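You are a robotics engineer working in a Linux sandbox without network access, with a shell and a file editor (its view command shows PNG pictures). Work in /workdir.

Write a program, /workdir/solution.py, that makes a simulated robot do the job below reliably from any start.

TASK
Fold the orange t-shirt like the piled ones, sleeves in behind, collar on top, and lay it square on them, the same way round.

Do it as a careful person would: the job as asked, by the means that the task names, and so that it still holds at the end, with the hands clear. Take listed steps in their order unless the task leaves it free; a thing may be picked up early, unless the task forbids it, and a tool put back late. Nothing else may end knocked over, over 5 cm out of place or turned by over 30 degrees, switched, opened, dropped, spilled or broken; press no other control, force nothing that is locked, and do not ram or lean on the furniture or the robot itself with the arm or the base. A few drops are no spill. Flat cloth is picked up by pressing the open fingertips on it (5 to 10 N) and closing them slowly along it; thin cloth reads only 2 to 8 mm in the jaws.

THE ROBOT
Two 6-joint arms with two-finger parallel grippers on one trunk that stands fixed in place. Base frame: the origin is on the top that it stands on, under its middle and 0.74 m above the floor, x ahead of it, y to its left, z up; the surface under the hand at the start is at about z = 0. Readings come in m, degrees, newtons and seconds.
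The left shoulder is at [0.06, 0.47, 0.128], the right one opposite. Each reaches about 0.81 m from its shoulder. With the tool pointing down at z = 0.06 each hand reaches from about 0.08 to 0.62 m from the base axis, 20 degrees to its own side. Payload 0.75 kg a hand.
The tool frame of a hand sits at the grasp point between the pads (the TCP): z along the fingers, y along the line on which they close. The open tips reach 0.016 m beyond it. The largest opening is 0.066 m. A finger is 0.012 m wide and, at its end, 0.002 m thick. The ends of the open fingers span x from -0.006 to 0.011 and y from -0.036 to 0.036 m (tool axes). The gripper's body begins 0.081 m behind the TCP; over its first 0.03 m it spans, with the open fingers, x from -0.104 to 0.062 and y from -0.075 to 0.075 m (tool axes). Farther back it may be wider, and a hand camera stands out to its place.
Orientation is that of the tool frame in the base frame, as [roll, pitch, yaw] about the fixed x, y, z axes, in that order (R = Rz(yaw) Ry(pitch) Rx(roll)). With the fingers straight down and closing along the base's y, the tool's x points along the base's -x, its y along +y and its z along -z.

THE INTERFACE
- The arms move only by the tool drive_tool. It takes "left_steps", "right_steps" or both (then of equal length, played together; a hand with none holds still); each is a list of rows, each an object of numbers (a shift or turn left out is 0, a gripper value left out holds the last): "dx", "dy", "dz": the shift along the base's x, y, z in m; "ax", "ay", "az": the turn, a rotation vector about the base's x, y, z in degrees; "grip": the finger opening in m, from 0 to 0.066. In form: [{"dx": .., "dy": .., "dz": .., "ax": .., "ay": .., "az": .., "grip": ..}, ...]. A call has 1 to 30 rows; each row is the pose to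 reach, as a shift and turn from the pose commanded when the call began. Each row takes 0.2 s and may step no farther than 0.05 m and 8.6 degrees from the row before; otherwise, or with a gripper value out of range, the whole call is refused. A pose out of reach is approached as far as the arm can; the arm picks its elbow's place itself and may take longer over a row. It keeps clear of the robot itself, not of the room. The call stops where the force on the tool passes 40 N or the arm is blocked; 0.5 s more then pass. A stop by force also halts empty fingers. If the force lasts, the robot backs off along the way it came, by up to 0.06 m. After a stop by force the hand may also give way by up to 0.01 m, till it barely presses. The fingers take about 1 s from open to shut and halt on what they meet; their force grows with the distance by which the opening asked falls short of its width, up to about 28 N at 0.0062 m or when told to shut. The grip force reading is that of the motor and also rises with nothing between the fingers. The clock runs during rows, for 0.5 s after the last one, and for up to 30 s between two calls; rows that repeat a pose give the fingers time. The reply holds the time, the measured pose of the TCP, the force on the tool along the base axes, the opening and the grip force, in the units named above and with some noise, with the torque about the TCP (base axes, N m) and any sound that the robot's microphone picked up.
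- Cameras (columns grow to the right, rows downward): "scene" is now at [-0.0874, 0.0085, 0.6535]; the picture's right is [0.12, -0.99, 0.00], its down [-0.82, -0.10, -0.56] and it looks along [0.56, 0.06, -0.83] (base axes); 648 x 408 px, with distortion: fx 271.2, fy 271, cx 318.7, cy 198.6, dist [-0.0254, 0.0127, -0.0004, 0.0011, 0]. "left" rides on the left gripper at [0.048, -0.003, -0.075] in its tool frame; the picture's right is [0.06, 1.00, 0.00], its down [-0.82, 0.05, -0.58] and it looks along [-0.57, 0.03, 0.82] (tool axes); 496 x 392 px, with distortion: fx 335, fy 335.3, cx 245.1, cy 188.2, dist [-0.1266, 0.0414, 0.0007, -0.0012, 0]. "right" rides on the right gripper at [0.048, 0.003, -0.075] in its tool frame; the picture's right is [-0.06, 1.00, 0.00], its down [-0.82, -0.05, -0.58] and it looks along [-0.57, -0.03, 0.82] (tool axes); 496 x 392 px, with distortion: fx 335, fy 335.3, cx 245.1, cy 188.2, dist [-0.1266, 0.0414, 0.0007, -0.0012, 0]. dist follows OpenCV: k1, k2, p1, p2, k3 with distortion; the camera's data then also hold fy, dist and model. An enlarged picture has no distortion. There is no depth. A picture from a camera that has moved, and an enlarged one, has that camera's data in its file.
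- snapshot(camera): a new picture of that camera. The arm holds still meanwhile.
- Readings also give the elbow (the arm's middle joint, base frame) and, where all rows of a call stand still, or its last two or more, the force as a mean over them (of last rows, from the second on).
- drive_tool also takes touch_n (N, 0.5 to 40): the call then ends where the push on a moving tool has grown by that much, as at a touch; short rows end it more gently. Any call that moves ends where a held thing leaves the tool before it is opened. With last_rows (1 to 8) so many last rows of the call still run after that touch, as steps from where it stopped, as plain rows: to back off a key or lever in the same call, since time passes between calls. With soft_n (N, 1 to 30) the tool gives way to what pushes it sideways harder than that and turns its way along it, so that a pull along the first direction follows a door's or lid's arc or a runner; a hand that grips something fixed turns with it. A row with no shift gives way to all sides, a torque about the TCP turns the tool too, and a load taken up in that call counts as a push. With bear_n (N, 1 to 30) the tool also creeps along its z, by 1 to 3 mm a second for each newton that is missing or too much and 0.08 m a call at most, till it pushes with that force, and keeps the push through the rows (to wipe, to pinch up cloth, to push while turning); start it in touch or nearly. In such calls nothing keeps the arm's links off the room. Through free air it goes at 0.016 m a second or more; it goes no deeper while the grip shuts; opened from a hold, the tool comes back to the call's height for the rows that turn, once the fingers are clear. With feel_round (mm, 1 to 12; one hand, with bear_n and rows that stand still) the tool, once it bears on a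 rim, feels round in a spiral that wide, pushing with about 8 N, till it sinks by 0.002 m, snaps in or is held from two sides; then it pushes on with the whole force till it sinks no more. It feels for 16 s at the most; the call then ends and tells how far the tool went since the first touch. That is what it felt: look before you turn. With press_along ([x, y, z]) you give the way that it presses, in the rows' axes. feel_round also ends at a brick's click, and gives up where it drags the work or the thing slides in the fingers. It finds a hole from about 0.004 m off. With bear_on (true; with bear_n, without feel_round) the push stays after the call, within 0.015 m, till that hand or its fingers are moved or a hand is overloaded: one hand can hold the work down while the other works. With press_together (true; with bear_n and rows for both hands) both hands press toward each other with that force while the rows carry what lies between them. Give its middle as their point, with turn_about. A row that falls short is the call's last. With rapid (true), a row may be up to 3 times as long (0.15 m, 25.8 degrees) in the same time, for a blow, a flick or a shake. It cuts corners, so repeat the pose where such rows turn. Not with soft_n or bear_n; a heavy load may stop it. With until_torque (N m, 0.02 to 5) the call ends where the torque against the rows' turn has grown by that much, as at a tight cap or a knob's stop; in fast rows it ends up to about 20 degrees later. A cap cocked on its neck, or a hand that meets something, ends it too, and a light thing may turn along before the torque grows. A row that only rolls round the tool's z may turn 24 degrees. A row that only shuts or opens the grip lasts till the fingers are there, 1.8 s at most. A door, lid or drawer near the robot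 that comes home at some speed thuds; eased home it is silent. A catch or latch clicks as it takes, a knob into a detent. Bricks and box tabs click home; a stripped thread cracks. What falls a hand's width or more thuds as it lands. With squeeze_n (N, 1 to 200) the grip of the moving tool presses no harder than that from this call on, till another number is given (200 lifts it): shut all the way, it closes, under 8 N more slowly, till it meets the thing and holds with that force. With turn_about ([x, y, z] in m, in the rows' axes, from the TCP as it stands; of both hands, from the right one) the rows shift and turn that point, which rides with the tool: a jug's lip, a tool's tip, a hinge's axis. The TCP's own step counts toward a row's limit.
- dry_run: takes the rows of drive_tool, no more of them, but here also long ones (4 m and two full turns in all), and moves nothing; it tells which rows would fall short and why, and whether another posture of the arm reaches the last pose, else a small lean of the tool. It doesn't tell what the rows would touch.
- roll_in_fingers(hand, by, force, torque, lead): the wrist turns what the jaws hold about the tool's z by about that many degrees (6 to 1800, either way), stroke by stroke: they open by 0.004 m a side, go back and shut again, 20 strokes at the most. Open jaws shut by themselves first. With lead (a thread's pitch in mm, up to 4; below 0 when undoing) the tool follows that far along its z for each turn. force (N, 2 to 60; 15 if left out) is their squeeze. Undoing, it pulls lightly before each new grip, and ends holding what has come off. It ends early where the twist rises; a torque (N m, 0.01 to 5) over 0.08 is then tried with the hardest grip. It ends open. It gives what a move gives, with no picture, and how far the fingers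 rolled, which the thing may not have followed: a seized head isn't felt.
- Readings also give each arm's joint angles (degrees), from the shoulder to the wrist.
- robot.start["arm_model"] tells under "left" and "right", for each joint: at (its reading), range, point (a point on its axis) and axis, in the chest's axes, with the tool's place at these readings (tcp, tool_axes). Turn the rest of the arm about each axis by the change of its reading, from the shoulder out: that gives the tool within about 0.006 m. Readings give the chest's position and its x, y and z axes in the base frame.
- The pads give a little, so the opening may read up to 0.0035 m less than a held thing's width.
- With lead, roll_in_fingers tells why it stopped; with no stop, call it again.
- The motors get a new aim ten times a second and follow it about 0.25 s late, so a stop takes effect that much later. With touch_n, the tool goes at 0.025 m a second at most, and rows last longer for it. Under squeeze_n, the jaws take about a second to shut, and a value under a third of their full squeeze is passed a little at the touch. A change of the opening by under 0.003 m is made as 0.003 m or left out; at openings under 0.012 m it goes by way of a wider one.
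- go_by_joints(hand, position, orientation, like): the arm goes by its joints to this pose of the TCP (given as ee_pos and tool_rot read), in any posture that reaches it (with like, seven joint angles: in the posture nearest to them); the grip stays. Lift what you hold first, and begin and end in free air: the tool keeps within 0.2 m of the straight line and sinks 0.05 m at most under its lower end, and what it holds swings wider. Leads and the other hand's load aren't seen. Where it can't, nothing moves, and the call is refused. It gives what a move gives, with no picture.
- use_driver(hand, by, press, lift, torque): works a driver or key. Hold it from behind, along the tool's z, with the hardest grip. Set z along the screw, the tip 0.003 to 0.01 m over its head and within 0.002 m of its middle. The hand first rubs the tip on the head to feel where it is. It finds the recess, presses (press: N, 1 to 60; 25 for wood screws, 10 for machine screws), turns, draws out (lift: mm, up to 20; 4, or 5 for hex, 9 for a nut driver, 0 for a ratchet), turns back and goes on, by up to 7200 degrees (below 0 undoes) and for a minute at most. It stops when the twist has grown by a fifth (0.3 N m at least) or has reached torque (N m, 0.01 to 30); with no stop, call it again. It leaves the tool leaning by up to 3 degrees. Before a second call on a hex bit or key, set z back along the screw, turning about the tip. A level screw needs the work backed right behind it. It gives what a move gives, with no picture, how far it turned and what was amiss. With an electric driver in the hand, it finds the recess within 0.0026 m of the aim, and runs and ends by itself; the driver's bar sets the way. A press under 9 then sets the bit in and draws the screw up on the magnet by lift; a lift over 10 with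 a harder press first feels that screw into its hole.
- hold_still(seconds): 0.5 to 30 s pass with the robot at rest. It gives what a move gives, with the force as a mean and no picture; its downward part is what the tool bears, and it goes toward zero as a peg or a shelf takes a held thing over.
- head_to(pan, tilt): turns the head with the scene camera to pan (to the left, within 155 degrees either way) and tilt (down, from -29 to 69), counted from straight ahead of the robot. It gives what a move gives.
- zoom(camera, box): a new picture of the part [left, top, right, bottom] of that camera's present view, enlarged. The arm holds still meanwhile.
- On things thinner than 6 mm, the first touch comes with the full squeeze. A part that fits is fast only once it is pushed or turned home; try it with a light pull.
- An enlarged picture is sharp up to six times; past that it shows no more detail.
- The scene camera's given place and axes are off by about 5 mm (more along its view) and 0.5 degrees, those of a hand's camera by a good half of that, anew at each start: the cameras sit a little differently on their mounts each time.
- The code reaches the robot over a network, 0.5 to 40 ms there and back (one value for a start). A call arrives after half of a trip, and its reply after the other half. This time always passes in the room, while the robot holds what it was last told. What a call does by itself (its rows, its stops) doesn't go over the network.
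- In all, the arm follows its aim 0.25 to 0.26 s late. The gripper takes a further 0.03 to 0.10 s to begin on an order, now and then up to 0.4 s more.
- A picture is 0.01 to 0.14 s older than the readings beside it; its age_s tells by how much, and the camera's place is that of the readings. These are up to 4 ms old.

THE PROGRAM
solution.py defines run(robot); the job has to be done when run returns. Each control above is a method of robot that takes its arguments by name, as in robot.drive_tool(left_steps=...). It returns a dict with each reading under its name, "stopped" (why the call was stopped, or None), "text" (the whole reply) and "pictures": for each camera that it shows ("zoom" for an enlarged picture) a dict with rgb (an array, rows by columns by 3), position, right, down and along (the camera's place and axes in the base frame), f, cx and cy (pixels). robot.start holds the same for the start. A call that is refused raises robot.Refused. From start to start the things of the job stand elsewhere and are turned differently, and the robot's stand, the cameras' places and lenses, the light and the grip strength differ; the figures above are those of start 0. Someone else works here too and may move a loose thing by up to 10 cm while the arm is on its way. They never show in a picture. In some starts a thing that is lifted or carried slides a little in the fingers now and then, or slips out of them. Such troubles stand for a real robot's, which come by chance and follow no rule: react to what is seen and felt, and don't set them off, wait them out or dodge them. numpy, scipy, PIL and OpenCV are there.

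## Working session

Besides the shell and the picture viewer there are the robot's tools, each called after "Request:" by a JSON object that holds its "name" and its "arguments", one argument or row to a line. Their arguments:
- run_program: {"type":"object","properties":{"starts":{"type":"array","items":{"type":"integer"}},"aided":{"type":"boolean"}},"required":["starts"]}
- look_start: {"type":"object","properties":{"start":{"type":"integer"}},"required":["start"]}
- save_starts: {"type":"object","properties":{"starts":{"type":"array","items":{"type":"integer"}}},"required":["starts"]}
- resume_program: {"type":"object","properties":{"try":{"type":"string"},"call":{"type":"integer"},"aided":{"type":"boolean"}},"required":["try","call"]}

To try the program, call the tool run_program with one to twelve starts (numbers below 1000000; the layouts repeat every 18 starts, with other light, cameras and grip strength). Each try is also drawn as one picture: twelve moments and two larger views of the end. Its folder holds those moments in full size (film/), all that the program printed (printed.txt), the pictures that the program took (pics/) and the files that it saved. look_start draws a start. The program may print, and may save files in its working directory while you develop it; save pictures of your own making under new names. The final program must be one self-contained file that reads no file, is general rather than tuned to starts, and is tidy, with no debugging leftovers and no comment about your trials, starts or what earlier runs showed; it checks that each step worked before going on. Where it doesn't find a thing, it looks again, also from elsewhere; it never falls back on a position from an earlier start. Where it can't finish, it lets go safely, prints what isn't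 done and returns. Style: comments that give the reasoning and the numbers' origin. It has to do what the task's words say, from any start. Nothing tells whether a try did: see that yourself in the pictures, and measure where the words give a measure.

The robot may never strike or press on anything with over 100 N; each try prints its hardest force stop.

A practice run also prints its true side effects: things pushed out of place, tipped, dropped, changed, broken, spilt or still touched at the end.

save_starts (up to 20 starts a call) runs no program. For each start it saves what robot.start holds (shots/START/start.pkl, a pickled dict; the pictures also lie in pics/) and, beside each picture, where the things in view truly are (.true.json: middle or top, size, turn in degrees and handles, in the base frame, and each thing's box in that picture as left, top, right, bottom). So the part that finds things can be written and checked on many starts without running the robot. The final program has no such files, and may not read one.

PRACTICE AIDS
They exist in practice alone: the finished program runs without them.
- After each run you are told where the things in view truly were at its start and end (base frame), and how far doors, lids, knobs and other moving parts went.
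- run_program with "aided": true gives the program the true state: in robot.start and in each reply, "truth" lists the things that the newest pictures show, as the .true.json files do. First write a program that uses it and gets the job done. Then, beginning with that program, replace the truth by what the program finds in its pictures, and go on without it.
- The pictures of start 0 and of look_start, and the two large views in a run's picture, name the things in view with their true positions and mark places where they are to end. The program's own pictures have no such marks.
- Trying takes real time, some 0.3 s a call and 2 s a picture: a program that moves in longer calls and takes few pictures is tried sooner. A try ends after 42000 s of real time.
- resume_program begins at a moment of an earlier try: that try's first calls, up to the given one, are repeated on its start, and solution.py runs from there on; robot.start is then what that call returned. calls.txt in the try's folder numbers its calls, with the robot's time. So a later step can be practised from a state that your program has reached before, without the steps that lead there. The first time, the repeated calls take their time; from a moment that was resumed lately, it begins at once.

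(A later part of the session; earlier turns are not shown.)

```bash
cd /workdir; sed -n 420,860p dev/sol.py
```

```text
    """

    def __init__(self, point, out, wish, end=None, margin=0.018, deep=0.026, tilt=None):
        self.point, self.out, self.wish, self.end = np.array(point), out, wish, end
        self.margin, self.deep, self.tilt = margin, deep, P['thin_tilt'] if tilt is None else tilt


class Job:
    def __init__(self, robot):
        self.robot, self.arms = robot, Arms(robot)
        self.pile = None
        self.home = None
        self.pile_top = PILE_TOP
        self.sight = None
        # By how much the pile ends turned beyond the pushing hand's reading, for pushes to its left and right; learnt as it goes.
        self.veer = {1: 3.5, -1: -2.0}

    # ------------------------------------------------------------ looking

    def picture(self, camera='scene'):
        return self.robot.snapshot(camera=camera)['pictures'][camera]

    def close_up(self, hand, point, z=0.006):
        return Plan(self.picture(hand), z, point - 0.14, point + 0.14, 0.001)

    def find_pile(self):
        """Measure the pile. The outline that faces the camera is the lowest shirt's rounded edge; the rest is the edge of its top."""
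        near = np.array([0.4, -0.6]) if self.pile is None else self.pile.origin
        for pan in (0.6 * azimuth(near), azimuth(near), 0.3 * azimuth(near)):
            self.robot.head_to(pan=pan, tilt=46)
            cam = self.picture()
            plans = Plan(cam, 0.012), Plan(cam, self.pile_top)
            masks = [min(plan.blobs(), key=lambda b: np.linalg.norm(plan.xy[b].mean(0) - near), default=None) for plan in plans]
            if masks[0] is None or masks[1] is None:
                continue
            low, top = plans[0].rim(masks[0], True), plans[1].rim(masks[1], False)
            centre = plans[1].xy[masks[1]].mean(0)
            fit, share = fit_outline(PILED, np.r_[low, top], range(-30, 31, 15), centre, np.r_[np.ones(len(low)), np.full(len(top), 0.25)])
            if share > 0.45:
                self.pile, self.sight = fit, (plans[0], masks[0])
                self.top_shirt = fit_outline(PILED, top, [fit.angle], centre)[0] or fit
                note('pile', self.pile, round(share, 2), 'top', self.top_shirt, getattr(self.robot, 'piles', ''))
                return self.pile
        raise Failed('the pile cannot be made out')

    def shirt(self, z):
        """The map and the mask of the largest patch of cloth that is not the pile."""
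        for pan in (0, 20, -15):
            self.robot.head_to(pan=pan, tilt=50)
            plan = Plan(self.picture(), z)
            blobs = [b for b in plan.blobs() if np.linalg.norm(plan.xy[b].mean(0) - self.pile.origin) > 0.2]
            if blobs:
                self.sight = plan, max(blobs, key=np.sum)
                return self.sight
        raise Failed('the shirt is not to be seen')

    def loose_shirt(self):
        plan, mask = self.shirt(0.006)
        frame, share = fit_outline(LOOSE, plan.rim(mask), range(-60, 61, 30), plan.xy[mask].mean(0))
        note('loose', frame, share)
        if share < 0.7:
            raise Failed('the loose shirt cannot be made out')
        return frame

    def shape(self, collar_about, z=0.006, straight=1.0):
        shape = Shape(*self.shirt(z), collar_about, straight)
        note(shape)
        if hasattr(self.robot, 'report'):
            self.robot.report()
        return shape

    def unmoved(self):
        """Just before a touch: has cloth appeared beside the thing last measured, where the table was bare?"""
        before, mask = self.sight
        distance = ndimage.distance_transform_edt(~mask) * before.step
        bare = before.seen & (ndimage.distance_transform_edt(~before.cloth) * before.step > 0.008) & (distance < 0.1)
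        new = ndimage.binary_opening(Plan(self.picture(), before.z).cloth & bare, iterations=1)
        if new.sum() * before.step ** 2 > 0.0012:
            note('  MOVED', new.sum() * before.step ** 2)
            raise Again('things keep being moved')

    # ------------------------------------------------------------ handling

    def park(self, hands=HANDS):
        """Hands up and over their own shoulders, out of the scene camera's view of the table."""
        arms = self.arms
        rise = {h: arms.pose(h, at(arms.tip(h), max(arms.tip(h)[2], 0.12)), arms.rot(h), (1, 1)) for h in hands}
        away = {h: (np.array([0.24, 0.56 if h == 'left' else -0.56, 0.3]), pointing(0)) for h in hands}
        arms.follow([rise, away], speed=0.24)

    def bear(self, hands, force, rows=5):
        """Creep down until the fingers press with about that force."""
        arms = self.arms
        for _ in range(3):
            arms.still(hands, [{}] * rows, bear_n=force, press_along=PRESS_DOWN)
            if all(0.5 * force < arms.push(h) < force + 6 for h in hands):
                return
            rows = 3

    def slide(self, now, goal, spots, top=0.012, spread=0.0):
        """Press on the cloth at spots (in now) and slide it over the smooth table to goal, drawing the hands apart by spread."""
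        arms = self.arms
        poses = lambda z: {h: arms.pose(h, at(now.world(spots[h]), z), pointing(now.angle), (1, 1)) for h in spots}
        arms.follow([poses(top + 0.045)], speed=0.24, grip=0.012)
        self.unmoved()
        arms.follow([poses(top - 0.002)])
        self.bear(spots, 3, 6)
        held = {h: now.local(arms.tip(h)) for h in spots}
        apart = {h: spread / 2 * unit(azimuth(held[h] - np.mean(list(held.values()), 0))) for h in spots}
        path = []
        for f in (0.25, 0.5, 0.75, 1):
            frame = now.toward(goal, f)
            path.append({h: arms.pose(h, at(frame.world(held[h] + min(1, 2 * f) * apart[h]), arms.tip(h)[2]), pointing(frame.angle), (1, 1))
                         for h in spots})
        arms.follow(path, speed=0.15, bear_n=3, press_along=PRESS_DOWN)
        self.park()

    @staticmethod
    def viewing(xy, z, rot):
        """Where the fingertips stand, at height z, for the hand's camera to have xy between them in its picture."""
        eye, ray = rot.apply([0.048, 0, -0.075 - TIP]), rot.apply([-0.45, 0, 0.89])
        ahead = (eye - ray * (z + eye[2]) / ray[2])[:2]
        return at(xy - ahead * min(1.0, 0.05 / max(np.linalg.norm(ahead), 1e-6)), z)

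    def aim(self, grips, opening):
        """Find each grip's edge with the hand's own camera, from two heights; returns the places and turns for the fingertips.

        The hand truly points some degrees off its reading. That makes the edge seem to shift between the two pictures, taken 0.1 apart
        along the fingers, and so the shift tells the tilt to take out.
        """
        arms = self.arms
        centre = lambda g: g.point + (opening / 2 - g.deep) * g.out
        probe = lambda g: g.point - (0.0 if g.end is None else 0.012 * g.end)
        rot = {h: arms.touching(h, centre(g), leaned(g.wish, g.tilt, azimuth(-g.out))) for h, g in grips.items()}
        view = lambda h: self.viewing(centre(grips[h]), 0.04, rot[h])
        arms.follow([{h: arms.pose(h, view(h) - 0.1 * rot[h].apply(UP), rot[h], (1, 1)) for h in grips}], speed=0.24, grip=0.066)
        far = {}
        for h, g in grips.items():
            plan = self.close_up(h, g.point)
            along = None if g.end is None else plan.edge(g.point - 0.04 * g.out, g.end, 0.06, 0.08)
            if along is not None and abs(along - g.margin) > 0.012:
                g.point = g.point + (along - g.margin) * g.end
            far[h] = plan.edge(probe(g), g.out, 0.065, 0.06)
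            g.point = g.point + (far[h] or 0.0) * g.out
            note('  far', h, along and round(along, 4), far[h] and round(far[h], 4))
        arms.follow([{h: tcp(view(h), rot[h]) for h in grips}], speed=0.24)
        poses = {}
        for h, g in grips.items():
            plan = self.close_up(h, g.point)
            near = plan.edge(probe(g), g.out, 0.035, 0.04)
            if near is None and far[h] is None:
                raise Again('the edge of the cloth is not where it was seen')
            slope = 0.0 if None in (near, far[h]) else float(np.clip(-near / 0.1, -0.12, 0.12))
            g.point = g.point + (near or 0.0) * g.out
            along = None if g.end is None else plan.edge(g.point - (g.deep - 0.008) * g.out, g.end, 0.02, 0.06)
            if along is not None:
                g.point = g.point + (along - g.margin) * g.end
            note('  aim', h, 'near', near and round(near, 4), 'tilt', round(np.degrees(slope), 1), 'along', along and round(along, 4))
            poses[h] = (centre(g) - 0.036 * slope * g.out, leaned(rot[h], np.degrees(slope), azimuth(g.out)))
        return poses

    def grasp(self, grips):
        arms, force = self.arms, P['press']
        # After a miss: first a deeper bite, then less tilt, then more.
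        for deeper, steeper in ((0, 0), (0.006, 0), (0, -3), (0.004, 6)):
            for g in grips.values():
                g.deep, g.tilt = g.deep + deeper, g.tilt + steeper
            opening = max(g.deep for g in grips.values()) + 0.014
            poses = self.aim(grips, opening)
            down = lambda z: [{h: tcp(at(xy, z + opening / 2 * np.radians(grips[h].tilt)), rot) for h, (xy, rot) in poses.items()}]
            arms.follow(down(0.03), speed=0.1, grip=opening)
            arms.follow(down(0.003), speed=0.1)
            self.bear(grips, force, 4)
            for h in grips:
                self.picture(h)
            if arms.still(grips, [{'grip': 0.0}], bear_n=force, press_along=PRESS_DOWN):
                arms.still(grips, [{'grip': 0.0}])
            for h in grips:
                self.picture(h)
            # Thin cloth reads 2 mm or more.
            grips = {h: g for h, g in grips.items() if arms.width(h) < 0.0008}
            if not grips:
                return
            note('  MISSED', list(grips))
            arms.follow([arms.shifted(grips, 0.04 * UP)])
        raise Again('the fingers do not get hold of the cloth')

    def pinch(self, hand, spot, yaw):
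        """Pinch up the two layers of a sleeve, lightly, so that the panels beneath stay behind."""
        arms, force = self.arms, 2.0
        rot = arms.touching(hand, spot, pointing(yaw))
        arms.follow([{hand: tcp(at(spot, 0.05), rot)}], speed=0.24, grip=0.04)
        self.unmoved()
        # One layer reads about 2 mm, two read 2.5 to 4.7 mm. One is made do with in the end.
        for least in (0.0024, 0.0024, 0.001, 0.001):
            arms.follow([{hand: tcp(at(spot, 0.013), rot)}], speed=0.1)
            self.bear([hand], force, 6)
            if arms.still([hand], [{'grip': 0.0}]):
                arms.still([hand], [{'grip': 0.0}])
            self.picture(hand)
            note('  pinch', force, arms.width(hand))
            if least < arms.width(hand) < 0.0047:
                return
            force = force + 1 if arms.width(hand) < 0.004 else max(1.0, force - 1)
            arms.still([hand], [{'grip': 0.04}])
            arms.follow([arms.shifted([hand], 0.02 * UP)])
        raise Again('the fingers do not get hold of the sleeve')

    def carry(self, path, speed=0.2):
        arms = self.arms
        # A stop with the cloth still in the fingers is passing: the last stop is made for once more.
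        for stops in (path, path[-1:]):
            stopped = arms.follow(stops, speed=speed)
            if any(arms.width(h) < 0.0008 for h in path[0]):
                raise Again('the cloth slipped out of the fingers')
            if not stopped:
                return
        raise Again(stopped)

    def release(self, hands, sweep=None):
        """Let go. With sweep, the half-open fingers first leave toward the cloth's edge, which strokes the bite out flat."""
        arms = self.arms
        arms.still(hands, [{'grip': 0.035 if sweep is None else 0.02}])
        if sweep is None:
            arms.follow([{h: arms.pose(h, arms.tip(h) - arms.rot(h).apply(0.05 * UP) + 0.02 * UP, arms.rot(h), (1, 1)) for h in hands}], grip=0.035)
        else:
            arms.follow([arms.shifted(hands, sweep)], speed=0.1)
            arms.follow([arms.shifted(hands, 0.06 * UP)], grip=0.035)
        self.park(hands)

    def widths(self, line, low, high, stations):
        """The width of the cloth as a straight line over y in line, from its edges near x = low and high; None if too few show."""
        plan = Plan(self.picture(), 0.008)
        sides = []
        for x, sign in ((low, -1), (high, 1)):
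            found = [(y, plan.edge(line.world((x, y)), sign * line.x, 0.06, 0.09)) for y in stations]
            found = np.array([(y, x + sign * beyond) for y, beyond in found if beyond is not None])
            note('  side', np.round(found.T, 3).tolist())
            if len(found) < len(stations) / 2:
                return None
            sides.append(fit_line(*found.T))
        return sides[1] - sides[0]

    # ------------------------------------------------------------ moving the pile

    def shove(self, length, bend):
        """Push the pile along one arc with the open fingers flat against its side."""
        arms, way = self.arms, np.sign(length)
        start = (*self.pile.origin, self.pile.angle)
        pile = lambda travel: Frame(arc(start, travel, bend)[:2], arc(start, travel, bend)[2])
        # Friction under the pile's face asks for a lever of 0.045 for each unit of bend. The soft arm trails its aim by the 0.006.
        spot = lambda travel, gap: pile(travel).world((0.045 * bend - 0.005, -way * (PILE_HALF[1] - 0.006 + gap)))
        stretch = lambda hand, xy: np.linalg.norm(xy - arms.shoulder[hand][:2])
        # A hand that leans out to reach would hang its body on the pile, so there the left one pushes first, fingertips leading.
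        hand = 'left' if way < 0 and stretch('right', spot(0, 0.05)) > 0.585 else 'right'
        travel = length
        while hand == 'left' and stretch(hand, spot(travel, 0)) > 0.68 and abs(travel) > 0.04:
            travel -= way * 0.01

        def pose(travel, gap, z):
            yaw = pile(travel).angle + way * 90 - self.veer[way]
            return {hand: arms.pose(hand, at(spot(travel, gap), z), leaned(pointing(yaw), 10, yaw), (3, 1))}
        note('  shove', hand, length, round(bend, 2), 'to', pile(travel))
        arms.follow([pose(0, 0.05, 0.14)], speed=0.24, grip=0.066)
        self.unmoved()
        self.picture(hand)
        for gap in (0.05, 0.08, 0.11):
            arms.follow([pose(0, gap, 0.1), pose(0, gap, 0.006)], speed=0.2, grip=0.066)
            self.bear([hand], 4)
            # On the table the fingertips read under 0.012; higher, they stand on something.
            if arms.tip(hand)[2] < 0.014:
                break
            arms.follow([arms.shifted([hand], 0.08 * UP)])
        else:
            raise Again('no room beside the pile')
        z = arms.tip(hand)[2]
        arms.follow([pose(f * travel, 0, z) for f in np.linspace(0, 1, 6)], speed=0.1, bear_n=4, press_along=PRESS_DOWN)
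        self.pile = pile(travel)
        arms.follow([arms.shifted([hand], at(-0.025 * way * self.pile.y, 0.012)), arms.shifted([hand], at(-0.035 * way * self.pile.y, 0.13))])
        self.park([hand])
        return self.pile

    def move_pile(self, miss, at_worst=1.0):
        """Push the pile until miss is under 1; after six pushes, under at_worst will do."""
        pile = self.find_pile()
        for pushes in range(10):
            if miss(*pile.origin, pile.angle) < (1.0 if pushes < 6 else at_worst):
                return
            length, bend = plan_push(pile, miss, self.arms.shoulder['right'])
            expected = self.shove(length, bend)
            self.home = self.home or pile
            pile = self.find_pile()
            if abs(length) > 0.1:
                self.veer[np.sign(length)] += 0.6 * np.clip(wrap(pile.angle - expected.angle), -5, 5)
        raise Failed('the pile does not go where it is pushed')

    # ------------------------------------------------------------ the steps

    def make_room(self):
        """Bring the loose shirt to where both hands reach its right end, and the pile out of the way of its hem."""
        self.find_pile()
        goal = Frame((0.30, 0.02), -19)
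        for distance, angle in ((0.015, 4), (0.04, 9), (0.05, 12)):
            loose = self.loose_shirt()
            if loose.near(goal, distance, angle):
                break
            # Both spots lie where all three panels overlap.
            self.slide(loose, goal, {'left': (0.037, 0.38), 'right': (0.035, 0.019)})
        # The hem will lie at y = -0.33, and the gripper that holds it reaches 0.05 farther.
        if self.pile.world(PILED)[:, 1].max() > -0.365:
            self.move_pile(around(Frame((self.pile.origin[0], -0.56), self.pile.angle), 0.045, 20))

    def first_side(self):
        """Hang the shirt by its right sleeve and hem corner, lay it out on its front and fold the held side in over its back."""
        arms, s = self.arms, P['s']
        loose = self.loose_shirt()
        # The sleeve's upper edge leaves the shoulder at -59 degrees. Held a little way along it, the sleeve later falls flat.
        sleeve = Frame(loose.origin, loose.angle - 59)
        self.pinch('left', sleeve.world((s, 0.02)), sleeve.angle + 90)
        # Lifting the sleeve bares the hem's corner.
        self.carry([arms.shifted(['left'], 0.06 * UP), {'left': (arms.pos('left') + [0, 0.12 + 0.9 * s, 0.15 + 0.4 * s], pointing(-40))}])
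        self.grasp({'right': Grip(loose.world((0.045, -0.094)), unit(loose.angle - 96), pointing(loose.angle - 6), unit(loose.angle - 6))})
        # The fold is to run along x = 0.165, clear of the arms' plates; flap is how much cloth lies between it and each hand.
        fold, flap = 0.165, {'left': 0.055 + 0.83 * s, 'right': 0.08}
        y = {'left': 0.296 - 0.3 * s, 'right': -0.3 + 0.25 * s}
        more = dict.fromkeys(HANDS, 0.0)

        def tips(x, z, lean, slack=0.0, droop=0.0):
            """Hands with the hem's corner at x from the fold and height z; the longer flap goes on from there, leaning toward the robot."""
            onward = np.array([-np.sin(np.radians(lean)), 0, np.cos(np.radians(lean))])
            return {h: arms.pose(h, np.array([fold + x + more[h], y[h] * (1 - slack), z]) + (flap[h] - flap['right'] - droop * (h == 'left')) * onward,
                                 pointing(-90), (1, 5)) for h in HANDS}
        droop = P['droop']
        self.carry([arms.shifted(HANDS, 0.05 * UP), tips(0.17, 0.27, 0, 0.17), tips(0.22, 0.40, 0, 0, droop / 2), tips(0.32, 0.54, 0, 0, droop),
                    tips(0.413, 0.581, 0, 0, droop)])
        self.robot.head_to(pan=0, tilt=25)
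        self.picture()
        self.robot.head_to(pan=0, tilt=50)
        # Down and back at 45 degrees lays the hanging cloth out; then the flap goes up and over.
        self.carry([tips(0.378, 0.49, 5, 0, droop), tips(0.056, 0.203, 25), tips(-0.018, 0.14, 30)])
        self.picture()
        self.carry([tips(0.0, 0.084, -5), tips(0.048, 0.05, -52), tips(0.06, 0.022, -90)])
        # The body is 0.497 wide and is to end 0.28 wide, so one fold leaves 0.388. A fold moves by half of what the hand does.
        width = self.widths(Frame((fold, 0), 0), 0.0, P['first'], np.arange(0.0, -0.29, -0.02))
        for h in HANDS:
            more[h] = 0.025 if width is None else float(np.clip(2 * (np.polyval(width, y[h]) - P['first']), 0, 0.07))
        note('  more', more, width)
        self.carry([tips(0.06, 0.018, -90)], 0.12)
        self.picture()
        self.release(HANDS)

    def smooth(self):
        """Draw out a ridge across the shirt, which shows as missing length, and tuck in the near sleeve if it sticks out."""
        arms = self.arms
        shape = self.shape(90, straight=0.33)
        for _ in range(2):
            if shape.length > SHIRT_LENGTH - 0.014 or shape.length < 0.58:
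                break
            x = shape.collar[0]
            self.slide(shape.frame, shape.frame, {'left': (x + 0.04, shape.collar[1] - 0.05), 'right': (x + 0.02, shape.foot + 0.05)}, 0.006,
                       SHIRT_LENGTH + 0.02 - shape.length)
            shape = self.shape(90, straight=0.33)
        if shape.length < 0.64 or shape.area < 0.235:
            raise Failed('the shirt does not lie flat')
        y, low, _ = shape.profile(1)
        lower = (y > y[0] + 0.04) & (y < y[0] + 0.36)
        fold = shape.high[0] * y + np.median((low - shape.high[0] * y)[lower])
        beyond = ndimage.uniform_filter1d(fold - low, 3) * (y > y[0] + 0.36)
        note('  sleeve sticks out', beyond.max(), 'at', shape.collar[1] - y[np.argmax(beyond)])
        if beyond.max() > 0.025:
            k = int(np.median(np.flatnonzero(beyond > 0.5 * beyond.max())))
            out, wish = -shape.outward(1), pointing(shape.frame.angle - 90)
            base = shape.frame.world((fold[k], y[k]))
            self.grasp({'left': Grip(base + beyond[k] * out, out, wish, deep=float(np.clip(beyond[k] - 0.018, 0.014, 0.022)))})
            base = base + ((arms.tip('left')[:2] - base) @ shape.frame.y) * shape.frame.y
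            tip = lambda x, z: {'left': arms.pose('left', at(base - x * out, z), wish)}
            self.carry([tip(-0.5 * beyond[k], 0.04), tip(0.012, 0.05), tip(0.036, 0.042), tip(0.05, 0.025)])
            self.release(['left'])

    def second_side(self):
        """Fold the far side in, held by the sleeve's upper edge and the hem's corner."""
        arms, top, hem = self.arms, 'left', 'right'
        shape = self.shape(90, straight=0.33)
        if shape.width(shape.foot + 0.05) < 0.34:
            raise Failed('the far side does not lie spread')
        frame = shape.frame
        x, _, head = shape.profile(0)
        station = min(shape.collar[0] + P['far_u'], x[-1] - 0.025)
        near = np.abs(x - station + 0.01) < 0.025
        edge = np.polyfit(x[near], head[near], 1)
        out = frame.angle + np.clip(90 + np.degrees(np.arctan(edge[0])), 45, 65)
        yaws = {top: out - 90, hem: frame.angle + 90}
        self.grasp({top: Grip(frame.world((station, np.polyval(edge, station))), unit(out), pointing(yaws[top])),
                    hem: Grip(shape.edge_point(1, shape.corner(1) + 0.018), shape.outward(1), pointing(yaws[hem]), -frame.y)})
        # The width aimed at is the pile's; at the shoulder it gives way by half to keeping the collar in the middle.
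        y = shape.collar[1] - 0.04
        aim = {top: (shape.collar[0] - shape.side(-1, y)) / 2 + 0.204, hem: 0.28}
        ends = frame.world([(shape.side(-1, y) + aim[top], y), (shape.side(-1, shape.foot) + aim[hem], shape.foot)])
        line = Frame(ends[0], azimuth(ends[0] - ends[1]) - 90)
        held = {h: line.local(arms.tip(h)) for h in HANDS}
        # Folding mirrors the sleeve's slanting edge in the fold line, and its hand turns along.
        turn = {top: 2 * wrap(line.angle - out) * P['far_turn'], hem: 0.0}
        pull = {top: P['top_pull'], hem: 0.87}
        note('  flap', held, turn, aim)
        more = dict.fromkeys(HANDS, 0.0)

        def tips(across, up, part):
            """Hands at those shares of their flap's width from the fold line and above the table, part of the way through their turn."""
            place = lambda h: line.world((across * held[h][0] * (pull[h] if across < 0 else 1) - more[h], held[h][1]))
            return {h: arms.pose(h, at(place(h), 0.018 + up * held[h][0]), pointing(yaws[h] + part * turn[h]), (1, 1)) for h in HANDS}
        self.carry([tips(0.95, 0.15, 0.05), tips(0.55, 0.55, 0.25), tips(0, 0.8, 0.5), tips(-0.35, 0.45, 0.75), tips(-0.6, 0.13, 1)])
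        # The flap is stopped short, as it can be drawn farther but not pushed back. The fold's loop spreads 0.004 when let go.
        width = self.widths(line, -0.28, 0.0, np.arange(-0.06, -0.62, -0.03))
        for h, y in ((top, -0.06), (hem, -0.6)):
            excess = 0.15 * held[h][0] if width is None else np.polyval(width, y) + 0.004 - aim[h]
            more[h] = float(np.clip(2 * excess, 0, 0.6 * held[h][0]))
        note('  more', more, width)
        self.carry([tips(-0.6, 0, 1)])
        self.release(HANDS)

    def line_up(self):
        """Slide the strip to the left, until both hands reach its hem."""
        goal = Frame((0.305, -0.035), -4)
        for distance, angle in ((0.02, 4), (0.045, 8), (0.06, 10)):
            shape = self.shape(90)
            if shape.width(0) > 0.33:
                raise Failed('the sides are not folded in')
            now = Frame(shape.frame.world(((shape.side(1, shape.foot) + shape.side(-1, shape.foot)) / 2, shape.foot)), shape.frame.angle)
            if now.near(goal, distance, angle):
                return
            self.slide(now, goal, {'left': (0, shape.length - 0.12), 'right': (0, 0.05)}, 0.012, float(np.clip(SHIRT_LENGTH - shape.length, 0.005, 0.03)))

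    @staticmethod
    def collar_line(plan, frame, guess, stations, reach):
        """The x in frame of the collar's tips, from the shirt's upper edge at those stations; None if too little of it shows."""
        found = [plan.edge(frame.world((guess - np.interp(abs(u), *HEAD.T), u)), frame.x, reach, reach) for u in stations]
        found = [f for f in found if f is not None]
        note('  collar line', round(guess, 3), np.round(found, 3))
        return guess + np.median(found) if len(found) >= 3 else None

    def halve(self):
```

```bash
cd /workdir; sed -n 860,1400p dev/sol.py
```

```text
    def halve(self):
        """Fold the hem up to just below the shoulders."""
        arms = self.arms
        shape = self.shape(86)
        if shape.length < 0.58:
            raise Failed('the shirt does not lie at full length')
        along, wish, grips = shape.frame.y, pointing(shape.frame.angle), {}
        for h, sign in zip(HANDS, (-1, 1)):
            y = shape.corner(sign)
            grips[h] = Grip(shape.frame.world((shape.side(sign, y + 0.04) - sign * 0.022, y)), -along, wish, shape.outward(sign), 0.022, P['hem_deep'], 9)
        self.grasp(grips)
        frame = Frame((arms.tip('left') + arms.tip('right')) / 2, azimuth(along))
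        side = {h: frame.local(arms.tip(h))[1] for h in HANDS}
        tips = lambda x, z, stiff=(1, 3): {h: arms.pose(h, at(frame.world((x, side[h])), z), wish, stiff) for h in HANDS}
        # Lifting the hem up and to the right tows the collar back into the right hand's reach.
        apex, back = P['apex'], -0.22 - frame.origin[1]
        self.carry([tips(-0.01, 0.05), tips(0.6 * back, 0.5 * apex), tips(back, apex)])
        guess = back + 0.389
        collar = self.collar_line(Plan(self.picture(), 0.006), frame, guess, np.arange(-0.12, 0.121, 0.015), 0.1) or guess
        goal = collar - P['short']
        self.carry([tips(goal - 0.33, 0.33), tips(goal - 0.16, 0.19, (1, 2)), tips(goal - 0.035, 0.06, (1, 1))])
        seen = [self.collar_line(self.close_up(h, frame.world((collar, side[h]))), frame, collar, side[h] + np.sign(side[h]) * np.arange(-0.06, 0.011, 0.01), 0.04)
                for h in HANDS]
        goal = np.mean([c for c in seen if c is not None] or [collar]) - P['short']
        self.carry([tips(goal, 0.024, (1, 1))], 0.1)
        self.release(HANDS, at(P['hem_sweep'] * along, 0.01))

    def packet(self, collar_about):
        shape = self.shape(collar_about, 0.012)
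        if not 0.3 < shape.length < 0.42:
            raise Failed('the shirt is not folded to the size of the pile')
        return shape

    def aside(self):
        """Slide the packet to the left, to leave the middle to the pile."""
        goal = Frame((0.315, 0.262), 13)
        for distance, angle in ((0.02, 4), (0.04, 9), (0.05, 12)):
            frame = self.packet(95).frame
            if frame.near(goal, distance, angle):
                return
            self.slide(frame, goal, {'left': (0.06, 0.095), 'right': (-0.06, -0.12)}, 0.018)

    def fetch(self):
        self.move_pile(in_reach_of_both, 1.5)

    def place(self):
        """Lift the packet by its folded end and lay it over onto the pile, collar first, which turns its front up."""
        arms = self.arms
        self.find_pile()
        pile = self.top_shirt
        shape = self.packet(103)
        frame, deep, margin = shape.frame, P['deep'], 0.028
        sign = {'left': 1, 'right': -1}
        # The grippers' long sides face each other, so the hands lean apart.
        wish = lambda h, angle, apart: leaned(pointing(angle + 90 + sign[h] * 90), apart, angle + 90 + sign[h] * 90)
        grips = {}
        for h in HANDS:
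            y = shape.corner(sign[h])
            grips[h] = Grip(frame.world((shape.side(sign[h], y + 0.04) - sign[h] * margin, y)), -frame.y, wish(h, frame.angle, 0 if h == 'left' else 24),
                            shape.outward(sign[h]), margin, deep, P['fold_tilt'])
        self.grasp(grips)
        start = Frame((arms.tip('left') + arms.tip('right')) / 2, frame.angle)
        span = np.linalg.norm(arms.tip('left') - arms.tip('right'))
        hang = shape.length - deep
        end = Frame(pile.world((PILE_FOOT + deep - P['over'], 0)), pile.angle + 90)

        def tips(where, y, z, tilt=0.0):
            return {h: arms.pose(h, at(where.world((sign[h] * span / 2, y)), z), leaned(wish(h, where.angle, 12), tilt, where.angle - 90)) for h in HANDS}
        high = hang + PILE_TOP + 0.035
        self.carry([tips(start, 0.01, 0.06), tips(start, 0.07, 0.24), tips(start, 0.1, high)])
        self.picture()
        # The collar is set down a little too far out, so that the last of the laying draws the shirt taut.
        first, last = Frame(start.world((0, 0.1)), start.angle), Frame(end.world((0, -hang - P['beyond'])), end.angle)
        self.carry([tips(first.toward(last, f), 0, high) for f in (0.25, 0.5, 0.75, 1)], 0.15)
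        self.picture()
        over = lambda x, z: tips(end, -x, PILE_TOP + z, P['end_tilt'])
        self.pile_top = 0.06
        self.carry([over(hang + P['beyond'] - 0.01, hang + 0.005), over(0.83 * hang, 0.9 * hang), over(0.52 * hang, 0.63 * hang),
                    over(0.2 * hang, 0.31 * hang), over(0.035, 0.06)], 0.12)
        # From here the hands' own cameras see the pile's foot, free of the errors of the arms' readings.
        foot = {}
        for h in HANDS:
            plan = self.close_up(h, pile.world((PILE_FOOT, sign[h] * 0.11)), 0.03)
            found = [plan.edge(pile.world((PILE_FOOT, sign[h] * v)), -pile.x, 0.03, 0.035) for v in np.arange(0.07, 0.125, 0.01)]
            foot[h] = [f for f in found if f is not None]
        note('  foot', {h: np.round(f, 3) for h, f in foot.items()})
        beyond = np.mean([np.median(f) for f in foot.values() if f] or [0.0]) * P['foot_loop']
        self.carry([over(-beyond, 0.018)], 0.1)
        for h in HANDS:
            self.picture(h)
        self.release(HANDS, at(-P['sweep'] * pile.x, 0.006))

    def restore(self):
        """Push the pile back to where it stood: well within the 0.05 and 30 degrees allowed."""
        if self.home:
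            self.move_pile(around(self.home, 0.026, 14), 1.6)

    def let_go(self):
        """Set down whatever is held and take the hands away."""
        arms = self.arms
        holding = [h for h in HANDS if 0.0008 < arms.width(h) < 0.011]
        if holding:
            arms.follow([{h: arms.pose(h, at(arms.tip(h), min(arms.tip(h)[2], 0.1)), arms.rot(h), (1, 1)) for h in holding}], speed=0.15)
        self.release(HANDS)

    def attempt(self, step):
        for left in (2, 1, 0):
            try:
                return step()
            except Again as why:
                note('AGAIN', step.__name__, why)
                if not left:
                    raise
                self.let_go()


def run(robot):
    job = Job(robot)
    job.park()
    try:
        for step in (job.make_room, job.first_side, job.smooth, job.second_side, job.line_up, job.halve, job.aside, job.fetch, job.place):
            job.attempt(step)
    except Failed as why:
        note(f'Not done: the shirt is not folded and on the pile; {why}.')
        job.let_go()
    if hasattr(robot, 'placed'):
        robot.placed(job)
    try:
        job.attempt(job.restore)
    except Failed as why:
        note(f'Not done: the pile is not back in its place; {why}.')
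        job.let_go()
```

```bash
cd /workdir; cat dev/wrap_014.py; cat dev/sol_common.py; sed -n 1,200p dev/rig.py; ls runs | tail -14
```

```text
import sys; sys.path.insert(0,'/workdir/dev')
import rig, sol_014 as sol, traceback, numpy as np
V={0:dict(),
   1:dict(far_u=0.275,far_turn=0.5,droop=0.05),
   2:dict(far_turn=0.5,s=0.045),
   3:dict(far_u=0.35,droop=0.05,deep=0.04),
   4:dict(far_u=0.275,far_turn=0.5,s=0.045,droop=0.05),
   5:dict(far_turn=0.5,deep=0.04),
   7:dict(far_u=0.35,s=0.045),
   11:dict(droop=0.05,deep=0.032),
   12:dict(far_u=0.275,far_turn=0.5,deep=0.04),
   13:dict(far_turn=0.5,droop=0.05),
   15:dict(far_u=0.35,deep=0.032),
   17:dict(s=0.045,droop=0.05,deep=0.04)}
def run(robot):
    n=rig.start_no(); sol.note=rig.log; sol.P.update(V.get(n%18,{})); rig.log(V.get(n%18,{}))
    spy=rig.Spy2(robot)
    try: sol.run(spy)
    except Exception: rig.log(traceback.format_exc())
    spy.snapshot(camera='scene')
import numpy as np
def placed(spy,job,log):
    import sys; sol=sys.modules[type(job).__module__]
    spy.head_to(pan=-15,tilt=50); spy.snapshot(camera='scene'); f=job.top_shirt
    log('PLACED pile',f,spy.piles)
    for t in spy.now:
        if 'folded' not in t['name']:
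            log('   top_z',t['top_z'],'neck',np.round(f.local(t['neck']),3).tolist(),'corners',np.round(f.local(t['corners']),3).tolist(),'own',np.round(f.local(t['own_corners']),3).tolist())
    if job.pile_top>0.05:
        spy.zoom(camera='scene',box=[210,100,450,320])
        arms=job.arms
        arms.follow([{'right':arms.pose('right',sol.at(f.world((-0.02,-0.2)),0.3),sol.pointing(f.angle+90),(1,1))}],speed=0.24,grip=0.066); spy.snapshot(camera='right'); job.park(['right'])
        arms.follow([{'left':arms.pose('left',sol.at(f.world((0,0.27)),0.2),sol.pointing(f.angle-90),(1,1))}],speed=0.24,grip=0.066); spy.snapshot(camera='left'); job.park(['left'])
import sys,os,time,traceback,numpy as np
sys.path.insert(0,'/workdir/dev')
def log(*a):
    with open('log.txt','a') as f: print(*a,file=f)
def start_no(): return int(os.getcwd().split('start')[-1].split('_')[0])
class Spy:
    """logs every call"""
    def __init__(s,r): s._r=r; s.start=r.start; s.Refused=r.Refused; s.t0=time.time(); s.n=0; s.truth={}; s.piles=''
    def __getattr__(s,name):
        f=getattr(s._r,name)
        def g(**k):
            r=f(**k); s.n+=1
            for t in r.get('truth',[]): s.truth.setdefault(t['name'],t)
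            if r.get('truth'): s.piles=[(t['centre'],t['yaw']+90) for t in r['truth'] if 'folded' in t['name']]
            who=[fr.name for fr in traceback.extract_stack()[-6:-1] if fr.name not in('drive','follow','still','run','<dictcomp>','<module>','picture')][-2:]
            if name=='drive_tool':
                hs=[h for h in('left','right') if h+'_steps' in k]
                log(f"{s.n:3d} {'.'.join(who):22s} t={r['t']} ({time.time()-s.t0:.0f}s)",' | '.join(f"{h[0].upper()} {np.round(np.array(r[h+'_ee_pos'])*1000).astype(int)} Fz {r[h+'_wrist_force'][2]} w {r[h+'_width']*1000:.1f}/{r[h+'_gripper_force']:.0f}" for h in hs),r['stopped'] or '')
                extra=[l for l in r['text'].split('\n') if l and not l.startswith(('t:','left_','right_','chest','head','stopped')) and 'joints allow' not in l and 'stops so far' not in l]
                if extra: log('      >',' '.join(extra)[:260])
            elif name in('snapshot','zoom'): log(f"{s.n:3d}   [{k['camera'] if name=='snapshot' else 'zoom'}]")
            return r
        return g

class Spy2(Spy):
    """adds truth reports"""
    def snapshot(s,**k):
        r=Spy.__getattr__(s,'snapshot')(**k)
        if k['camera']=='scene':
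            s.now=r.get('truth',[])
            p=sorted((t for t in s.now if 'folded' in t['name']),key=lambda t:-t['centre'][2])
            s.piles=[(t['centre'][:2],t['yaw']+90) for t in p]
        return r
    def report(s):
        for t in s.now:
            if 'folded' not in t['name']: log('   TRUE',{k:t.get(k) for k in('top_z','neck','corners','own_corners')})
    def placed(s,job):
        import sol_common as c
        c.placed(s,job,log)
013_start8
013_start9
014_start18
014_start19
014_start20
014_start21
014_start22
014_start23
014_start25
014_start29
014_start30
014_start31
014_start33
014_start35
```

```bash
cd /workdir; cat runs/014_start30/log.txt | cut -c1-220 | head -120
```

```text
{'far_u': 0.275, 'far_turn': 0.5, 'deep': 0.04}
  1 park                   t=2.7 (7s) L [236 558 301] Fz -1.8 w 66.0/0 | R [ 237 -560  304] Fz -3.0 w 66.0/0 
  3   [scene]
pile Frame([ 0.375 -0.615], -1.8) 0.99 top Frame([ 0.368 -0.606], -1.4) [([0.368, -0.608], -1.0), ([0.385, -0.618], -4.0)]
  5   [scene]
loose Frame([ 0.277 -0.149], -22.5) 1.0
  6 make_room.slide        t=8.8 (25s) L [457 191  71] Fz -1.0 w 12.0/0 | R [ 316 -153   70] Fz 0.4 w 11.6/0 
  7   [scene]
  8 make_room.slide        t=9.8 (37s) L [459 188  31] Fz 0.7 w 12.0/0 | R [ 320 -140   32] Fz 1.1 w 11.6/0 
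  9 slide.bear             t=11.5 (128s) L [459 187  22] Fz 4.6 w 12.0/0 | R [ 319 -139   22] Fz 1.6 w 11.6/0 
 10 make_room.slide        t=13.6 (309s) L [459 360  22] Fz 4.2 w 12.0/0 | R [344  28  17] Fz 3.9 w 12.0/0 
 11 slide.park             t=17.4 (372s) L [243 566 299] Fz -1.9 w 12.0/0 | R [ 233 -550  301] Fz -2.1 w 11.6/0 
 13   [scene]
loose Frame([0.299 0.015], -18.9) 1.0
 15   [scene]
loose Frame([0.299 0.015], -18.9) 1.0
 16 first_side.pinch       t=23.1 (389s) L [324 -35  63] Fz -0.7 w 40.0/0 
 17   [scene]
 18 first_side.pinch       t=24.1 (399s) L [327 -45  34] Fz 1.0 w 40.0/0 
 19 pinch.bear             t=25.8 (516s) L [327 -45  27] Fz 4.9 w 40.0/0 
 20 first_side.pinch       t=27.5 (642s) L [327 -45  24] Fz 2.7 w 0.0/20 
 21   [left]
  pinch 2.0 0.0
 22 first_side.pinch       t=29.7 (770s) L [327 -46  25] Fz 3.3 w 39.6/0 
 23 first_side.pinch       t=30.4 (807s) L [327 -43  33] Fz -0.6 w 40.0/0 
 24 first_side.pinch       t=31.1 (840s) L [326 -42  26] Fz 2.0 w 40.0/0 
 25 pinch.bear             t=32.8 (946s) L [326 -43  26] Fz 3.8 w 40.0/0 
 26 first_side.pinch       t=34.8 (1099s) L [326 -42  26] Fz 2.3 w 4.0/25 
 27   [left]
  pinch 3.0 0.004
 28 first_side.carry       t=37.2 (1271s) L [328 130 201] Fz -0.2 w 4.0/26 
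 29 grasp.aim              t=39.9 (1473s) R [297 -89 147] Fz -0.3 w 66.0/0 
 30   [right]
  far right None None
 31 grasp.aim              t=40.9 (1519s) R [301 -78  62] Fz 1.4 w 66.0/0 
 32   [right]
AGAIN first_side the edge of the cloth is not where it was seen
 33 attempt.let_go         t=42.0 (1576s) L [328 129 129] Fz 1.5 w 4.0/25 
 34 let_go.release         t=43.1 (1623s) L [328 129 127] Fz 0.8 w 35.2/0 | R [300 -78  59] Fz 1.3 w 35.2/0 
 35 let_go.release         t=44.1 (1671s) L [327 130 181] Fz -1.9 w 35.2/0 | R [296 -82 119] Fz -0.9 w 35.2/0 
 36 release.park           t=47.0 (1694s) L [239 559 311] Fz -2.3 w 35.2/0 | R [ 237 -551  313] Fz -1.6 w 35.2/0 
 38   [scene]
loose Frame([0.425 0.471], 163.9) 0.6153846153846154
Not done: the shirt is not folded and on the pile; the loose shirt cannot be made out.
 39 let_go.release         t=48.9 (1700s) L [239 559 312] Fz -2.2 w 35.2/0 | R [ 237 -551  314] Fz -2.1 w 35.2/0 
 40 let_go.release         t=49.9 (1702s) L [237 560 380] Fz -2.0 w 35.2/0 | R [ 237 -554  382] Fz -2.2 w 35.2/0 
 41 release.park           t=51.0 (1704s) L [241 559 302] Fz 1.2 w 35.2/0 | R [ 241 -560  303] Fz 2.2 w 35.2/0 
 43   [scene]
PLACED pile Frame([ 0.368 -0.606], -1.4) [([0.368, -0.608], -1.0), ([0.385, -0.618], -4.0)]
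   top_z 0.099 neck [-0.057, 0.836] corners [[-0.09, 1.069], [-0.189, 0.713], [0.046, 0.666], [0.184, 1.146]] own [[0.149, 0.964], [-0.078, 0.689], [-0.089, 0.722], [0.183, 1.13]]
 44   [scene]
```

```bash
cd /workdir; cat runs/014_start33/log.txt | cut -c1-200 | sed -n 14,60p; cat dev/sheet.py; cat dev/ph.py; ls runs/014_start30/pics runs/014_start30/film
```

```text
loose Frame([0.308 0.007], -17.8) 1.0
 15   [scene]
loose Frame([0.308 0.007], -17.8) 1.0
 16 first_side.pinch       t=23.8 (429s) L [328 -46  62] Fz 0.4 w 40.1/0 
 17   [scene]
 18 first_side.pinch       t=24.8 (449s) L [333 -51  31] Fz 0.7 w 40.1/0 
 19 pinch.bear             t=26.5 (580s) L [334 -52  26] Fz 7.2 w 40.3/0 
 20 first_side.pinch       t=32.0 (884s) L [335 -50  25] Fz 4.2 w 0.7/1 
 21   [left]
  pinch 2.0 0.0007
 22 first_side.pinch       t=33.4 (990s) L [336 -53  26] Fz 7.6 w 39.3/0 
 23 first_side.pinch       t=34.1 (1041s) L [333 -48  26] Fz -0.3 w 39.6/0 
 24 first_side.pinch       t=34.9 (1096s) L [332 -48  26] Fz 0.5 w 39.8/0 
 25 pinch.bear             t=36.6 (1209s) L [333 -51  26] Fz 5.6 w 39.8/1 
 26 first_side.pinch       t=42.1 (1541s) L [334 -51  24] Fz 2.6 w 1.5/0 
 27   [left]
  pinch 3.0 0.0015
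 28 first_side.pinch       t=43.3 (1596s) L [334 -51  25] Fz 3.2 w 39.3/0 
 29 first_side.pinch       t=44.0 (1633s) L [332 -48  30] Fz -2.1 w 39.4/0 
 30 first_side.pinch       t=44.8 (1674s) L [332 -51  29] Fz -1.7 w 39.4/0 
 31 pinch.bear             t=46.5 (1755s) L [333 -52  25] Fz 4.7 w 39.8/1 
 32 first_side.pinch       t=52.0 (2071s) L [333 -52  24] Fz 3.8 w 2.4/4 
 33   [left]
  pinch 4.0 0.0024
 34 first_side.carry       t=54.6 (2218s) L [334 120 190] Fz -1.4 w 2.4/5 
 35 grasp.aim              t=57.3 (2315s) R [303 -88 152] Fz -0.1 w 65.6/0 
 36   [right]
  far right None None
 37 grasp.aim              t=58.3 (2360s) R [307 -84  61] Fz 0.8 w 65.6/0 
 38   [right]
AGAIN first_side the edge of the cloth is not where it was seen
 39 attempt.let_go         t=59.5 (2411s) L [334 120 131] Fz 1.3 w 2.4/4 
 40 let_go.release         t=60.6 (2468s) L [333 120 130] Fz 0.5 w 35.4/0 | R [307 -84  59] Fz 0.6 w 34.7/0 
 41 let_go.release         t=61.6 (2494s) L [333 120 185] Fz -0.9 w 35.4/0 | R [304 -89 115] Fz -1.6 w 34.7/0 
 42 release.park           t=64.6 (2501s) L [241 558 312] Fz -2.1 w 35.4/0 | R [ 245 -559  317] Fz -1.2 w 34.7/0 
 44   [scene]
loose Frame([ 0.317 -0.009], -15.8) 0.9150141643059491
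Not done: the shirt is not folded and on the pile; the shirt is out of reach.
 45 let_go.release         t=66.6 (2508s) L [242 558 313] Fz -1.6 w 35.4/0 | R [ 246 -560  318] Fz -2.5 w 34.7/0 
 46 let_go.release         t=67.5 (2509s) L [238 561 380] Fz -2.6 w 35.4/0 | R [ 245 -562  385] Fz -0.9 w 34.7/0 
 47 release.park           t=68.7 (2512s) L [242 560 306] Fz 2.3 w 35.4/0 | R [ 240 -560  305] Fz 1.5 w 34.7/0 
 49   [scene]
PLACED pile Frame([ 0.377 -0.616], -17.0) [([0.391, -0.625], -16.0), ([0.403, -0.629], -19.0)]
   top_z 0.11 neck [-0.28, 0.788] corners [[-0.387, 0.998], [-0.363, 0.616], [-0.144, 0.645], [-0.155, 1.161]] own [[-0.125, 0.974], [-0.27, 0.663], [-0.31, 0.652], [-0.148, 1.144]]
 50   [scene]
import sys,glob,cv2,numpy as np
# sheet.py run [cols] [width] [filters...]
run=glob.glob(f'/workdir/runs/{sys.argv[1]}')[0]; cols=int(sys.argv[2]); w=int(sys.argv[3]); fl=sys.argv[4:]
fs=sorted(glob.glob(run+'/pics/*.png'))
def ok(f):
    b=f.split('/')[-1]; n=int(b.split('_')[0])
    if not fl: return n>0
    for a in fl:
        if '-' in a:
            lo,hi=a.split('-')
            if int(lo)<=n<=int(hi): return True
        elif a.isdigit():
            if n==int(a): return True
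        elif a in b: return True
    return False
fs=[f for f in fs if ok(f)]
h=int(w*0.66); ims=[]
for f in fs:
    im=cv2.imread(f); s=min(w/im.shape[1],h/im.shape[0]); im=cv2.resize(im,None,fx=s,fy=s,interpolation=cv2.INTER_AREA)[:h,:w]
    im=cv2.copyMakeBorder(im,0,h-im.shape[0],0,w-im.shape[1],0); cv2.putText(im,f.split('/')[-1][:-4],(3,14),0,0.5,(255,0,0),2); ims.append(im)
while len(ims)%cols: ims.append(np.zeros_like(ims[0]))
cv2.imwrite('/workdir/view/s.png',np.vstack([np.hstack(ims[i:i+cols]) for i in range(0,len(ims),cols)]))
import sys,glob,re,cv2,numpy as np
# ph.py runno starts|all width step cams [box x0,y0,x1,y1]: per start, the pictures taken right after calls of that step
no=sys.argv[1]; runs=sorted(glob.glob(f'/workdir/runs/{no}_*'),key=lambda r:int(re.findall(r'start(\d+)',r)[0]))
if sys.argv[2]!='all': runs=[r for r in runs if re.findall(r'start(\d+)',r)[0] in sys.argv[2].split(',')]
w=int(sys.argv[3]); rows=[]; box=[int(v) for v in sys.argv[6].split(',')] if len(sys.argv)>6 and sys.argv[6]!='-' else None
pick=[int(v) for v in sys.argv[7].split(',')] if len(sys.argv)>7 else None
per=int(sys.argv[8]) if len(sys.argv)>8 else 1
for r in runs:
    fs=[f for f in sorted(glob.glob(r+'/pics/*.png')) if not f.split('/')[-1].startswith('000')]; k=-1; last=''; sel=[]
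    for l in open(r+'/log.txt'):
        m=re.match(r'\s*\d+ (\S+)\s+t=',l)
        if m: last=m[1]
        m=re.match(r'\s*\d+   \[(\w+)\]',l)
        if m:
            k+=1
            if re.search(sys.argv[4],last) and m[1] in sys.argv[5]: sel.append(fs[k])
    if pick: sel=[sel[i] for i in pick if -len(sel)<=i<len(sel)]
    ims=[]
    for f in sel:
        im=cv2.imread(f)
        if box and 'scene' in f: im=im[box[1]:box[3],box[0]:box[2]]
        h=int(w*(0.66 if not box else (box[3]-box[1])/(box[2]-box[0]))); s=min(w/im.shape[1],h/im.shape[0]); im=cv2.resize(im,None,fx=s,fy=s,interpolation=cv2.INTER_AREA if s<1 else cv2.INTER_CUBIC)[:h,:w]
        im=cv2.copyMakeBorder(im,0,h-im.shape[0],0,w-im.shape[1],0); cv2.putText(im,re.findall(r'start(\d+)',r)[0]+':'+f.split('/')[-1][:3],(3,14),0,0.5,(255,0,0),2); ims.append(im)
    if ims: rows.append(np.hstack(ims))
rows=[np.hstack(rows[i:i+per]) for i in range(0,len(rows),per)]
W=max(r.shape[1] for r in rows)
cv2.imwrite('/workdir/view/g.png',np.vstack([cv2.copyMakeBorder(r,0,0,0,W-r.shape[1],0) for r in rows]))
runs/014_start30/film:
00_0s.png
01_4s.png
02_9s.png
03_17s.png
04_18s.png
05_23s.png
06_30s.png
07_40s.png
08_47s.png
09_48s.png
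10_52s.png
11_52s.png

runs/014_start30/pics:
000_left.json
000_left.png
000_right.json
000_right.png
000_scene.json
000_scene.png
003_scene.json
003_scene.png
005_scene.json
005_scene.png
007_scene.json
007_scene.png
014_scene.json
014_scene.png
016_scene.json
016_scene.png
018_scene.json
018_scene.png
022_left.json
022_left.png
030_left.json
030_left.png
034_right.json
034_right.png
036_right.json
036_right.png
043_scene.json
043_scene.png
048_scene.json
048_scene.png
049_scene.json
049_scene.png
```

```bash
cd /workdir; grep -H "  pinch " runs/01[1-4]_*/log.txt | sed 's/runs\///; s/\/log.txt//' | awk '{printf "%s %s %s %s\n",$1,$2,$3,$4}'
```

```text
012_start10: pinch 2.0 0.0022
012_start13: pinch 2.0 0.002
012_start17: pinch 2.0 0.0042
012_start2: pinch 2.0 0.0026
012_start4: pinch 2.0 0.003
014_start18: pinch 2.0 0.0035
014_start19: pinch 2.0 0.0046
014_start20: pinch 2.0 0.0
014_start20: pinch 3.0 0.0045
014_start21: pinch 2.0 0.0041
014_start22: pinch 2.0 0.0067
014_start22: pinch 1.0 0.0045
014_start23: pinch 2.0 0.0037
014_start25: pinch 2.0 0.0072
014_start25: pinch 1.0 0.007
014_start25: pinch 1.0 0.0054
014_start25: pinch 1.0 0.0036
014_start29: pinch 2.0 0.0034
014_start30: pinch 2.0 0.0
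014_start30: pinch 3.0 0.004
014_start31: pinch 2.0 0.0035
014_start33: pinch 2.0 0.0007
014_start33: pinch 3.0 0.0015
014_start33: pinch 4.0 0.0024
014_start35: pinch 2.0 0.0034
```

```bash
cd /workdir; python dev/sheet.py 014_start30 3 520 16-43; cp view/s.png view/s1.png; python dev/sheet.py 014_start33 3 520 16-50
```

```text
(no output)
```

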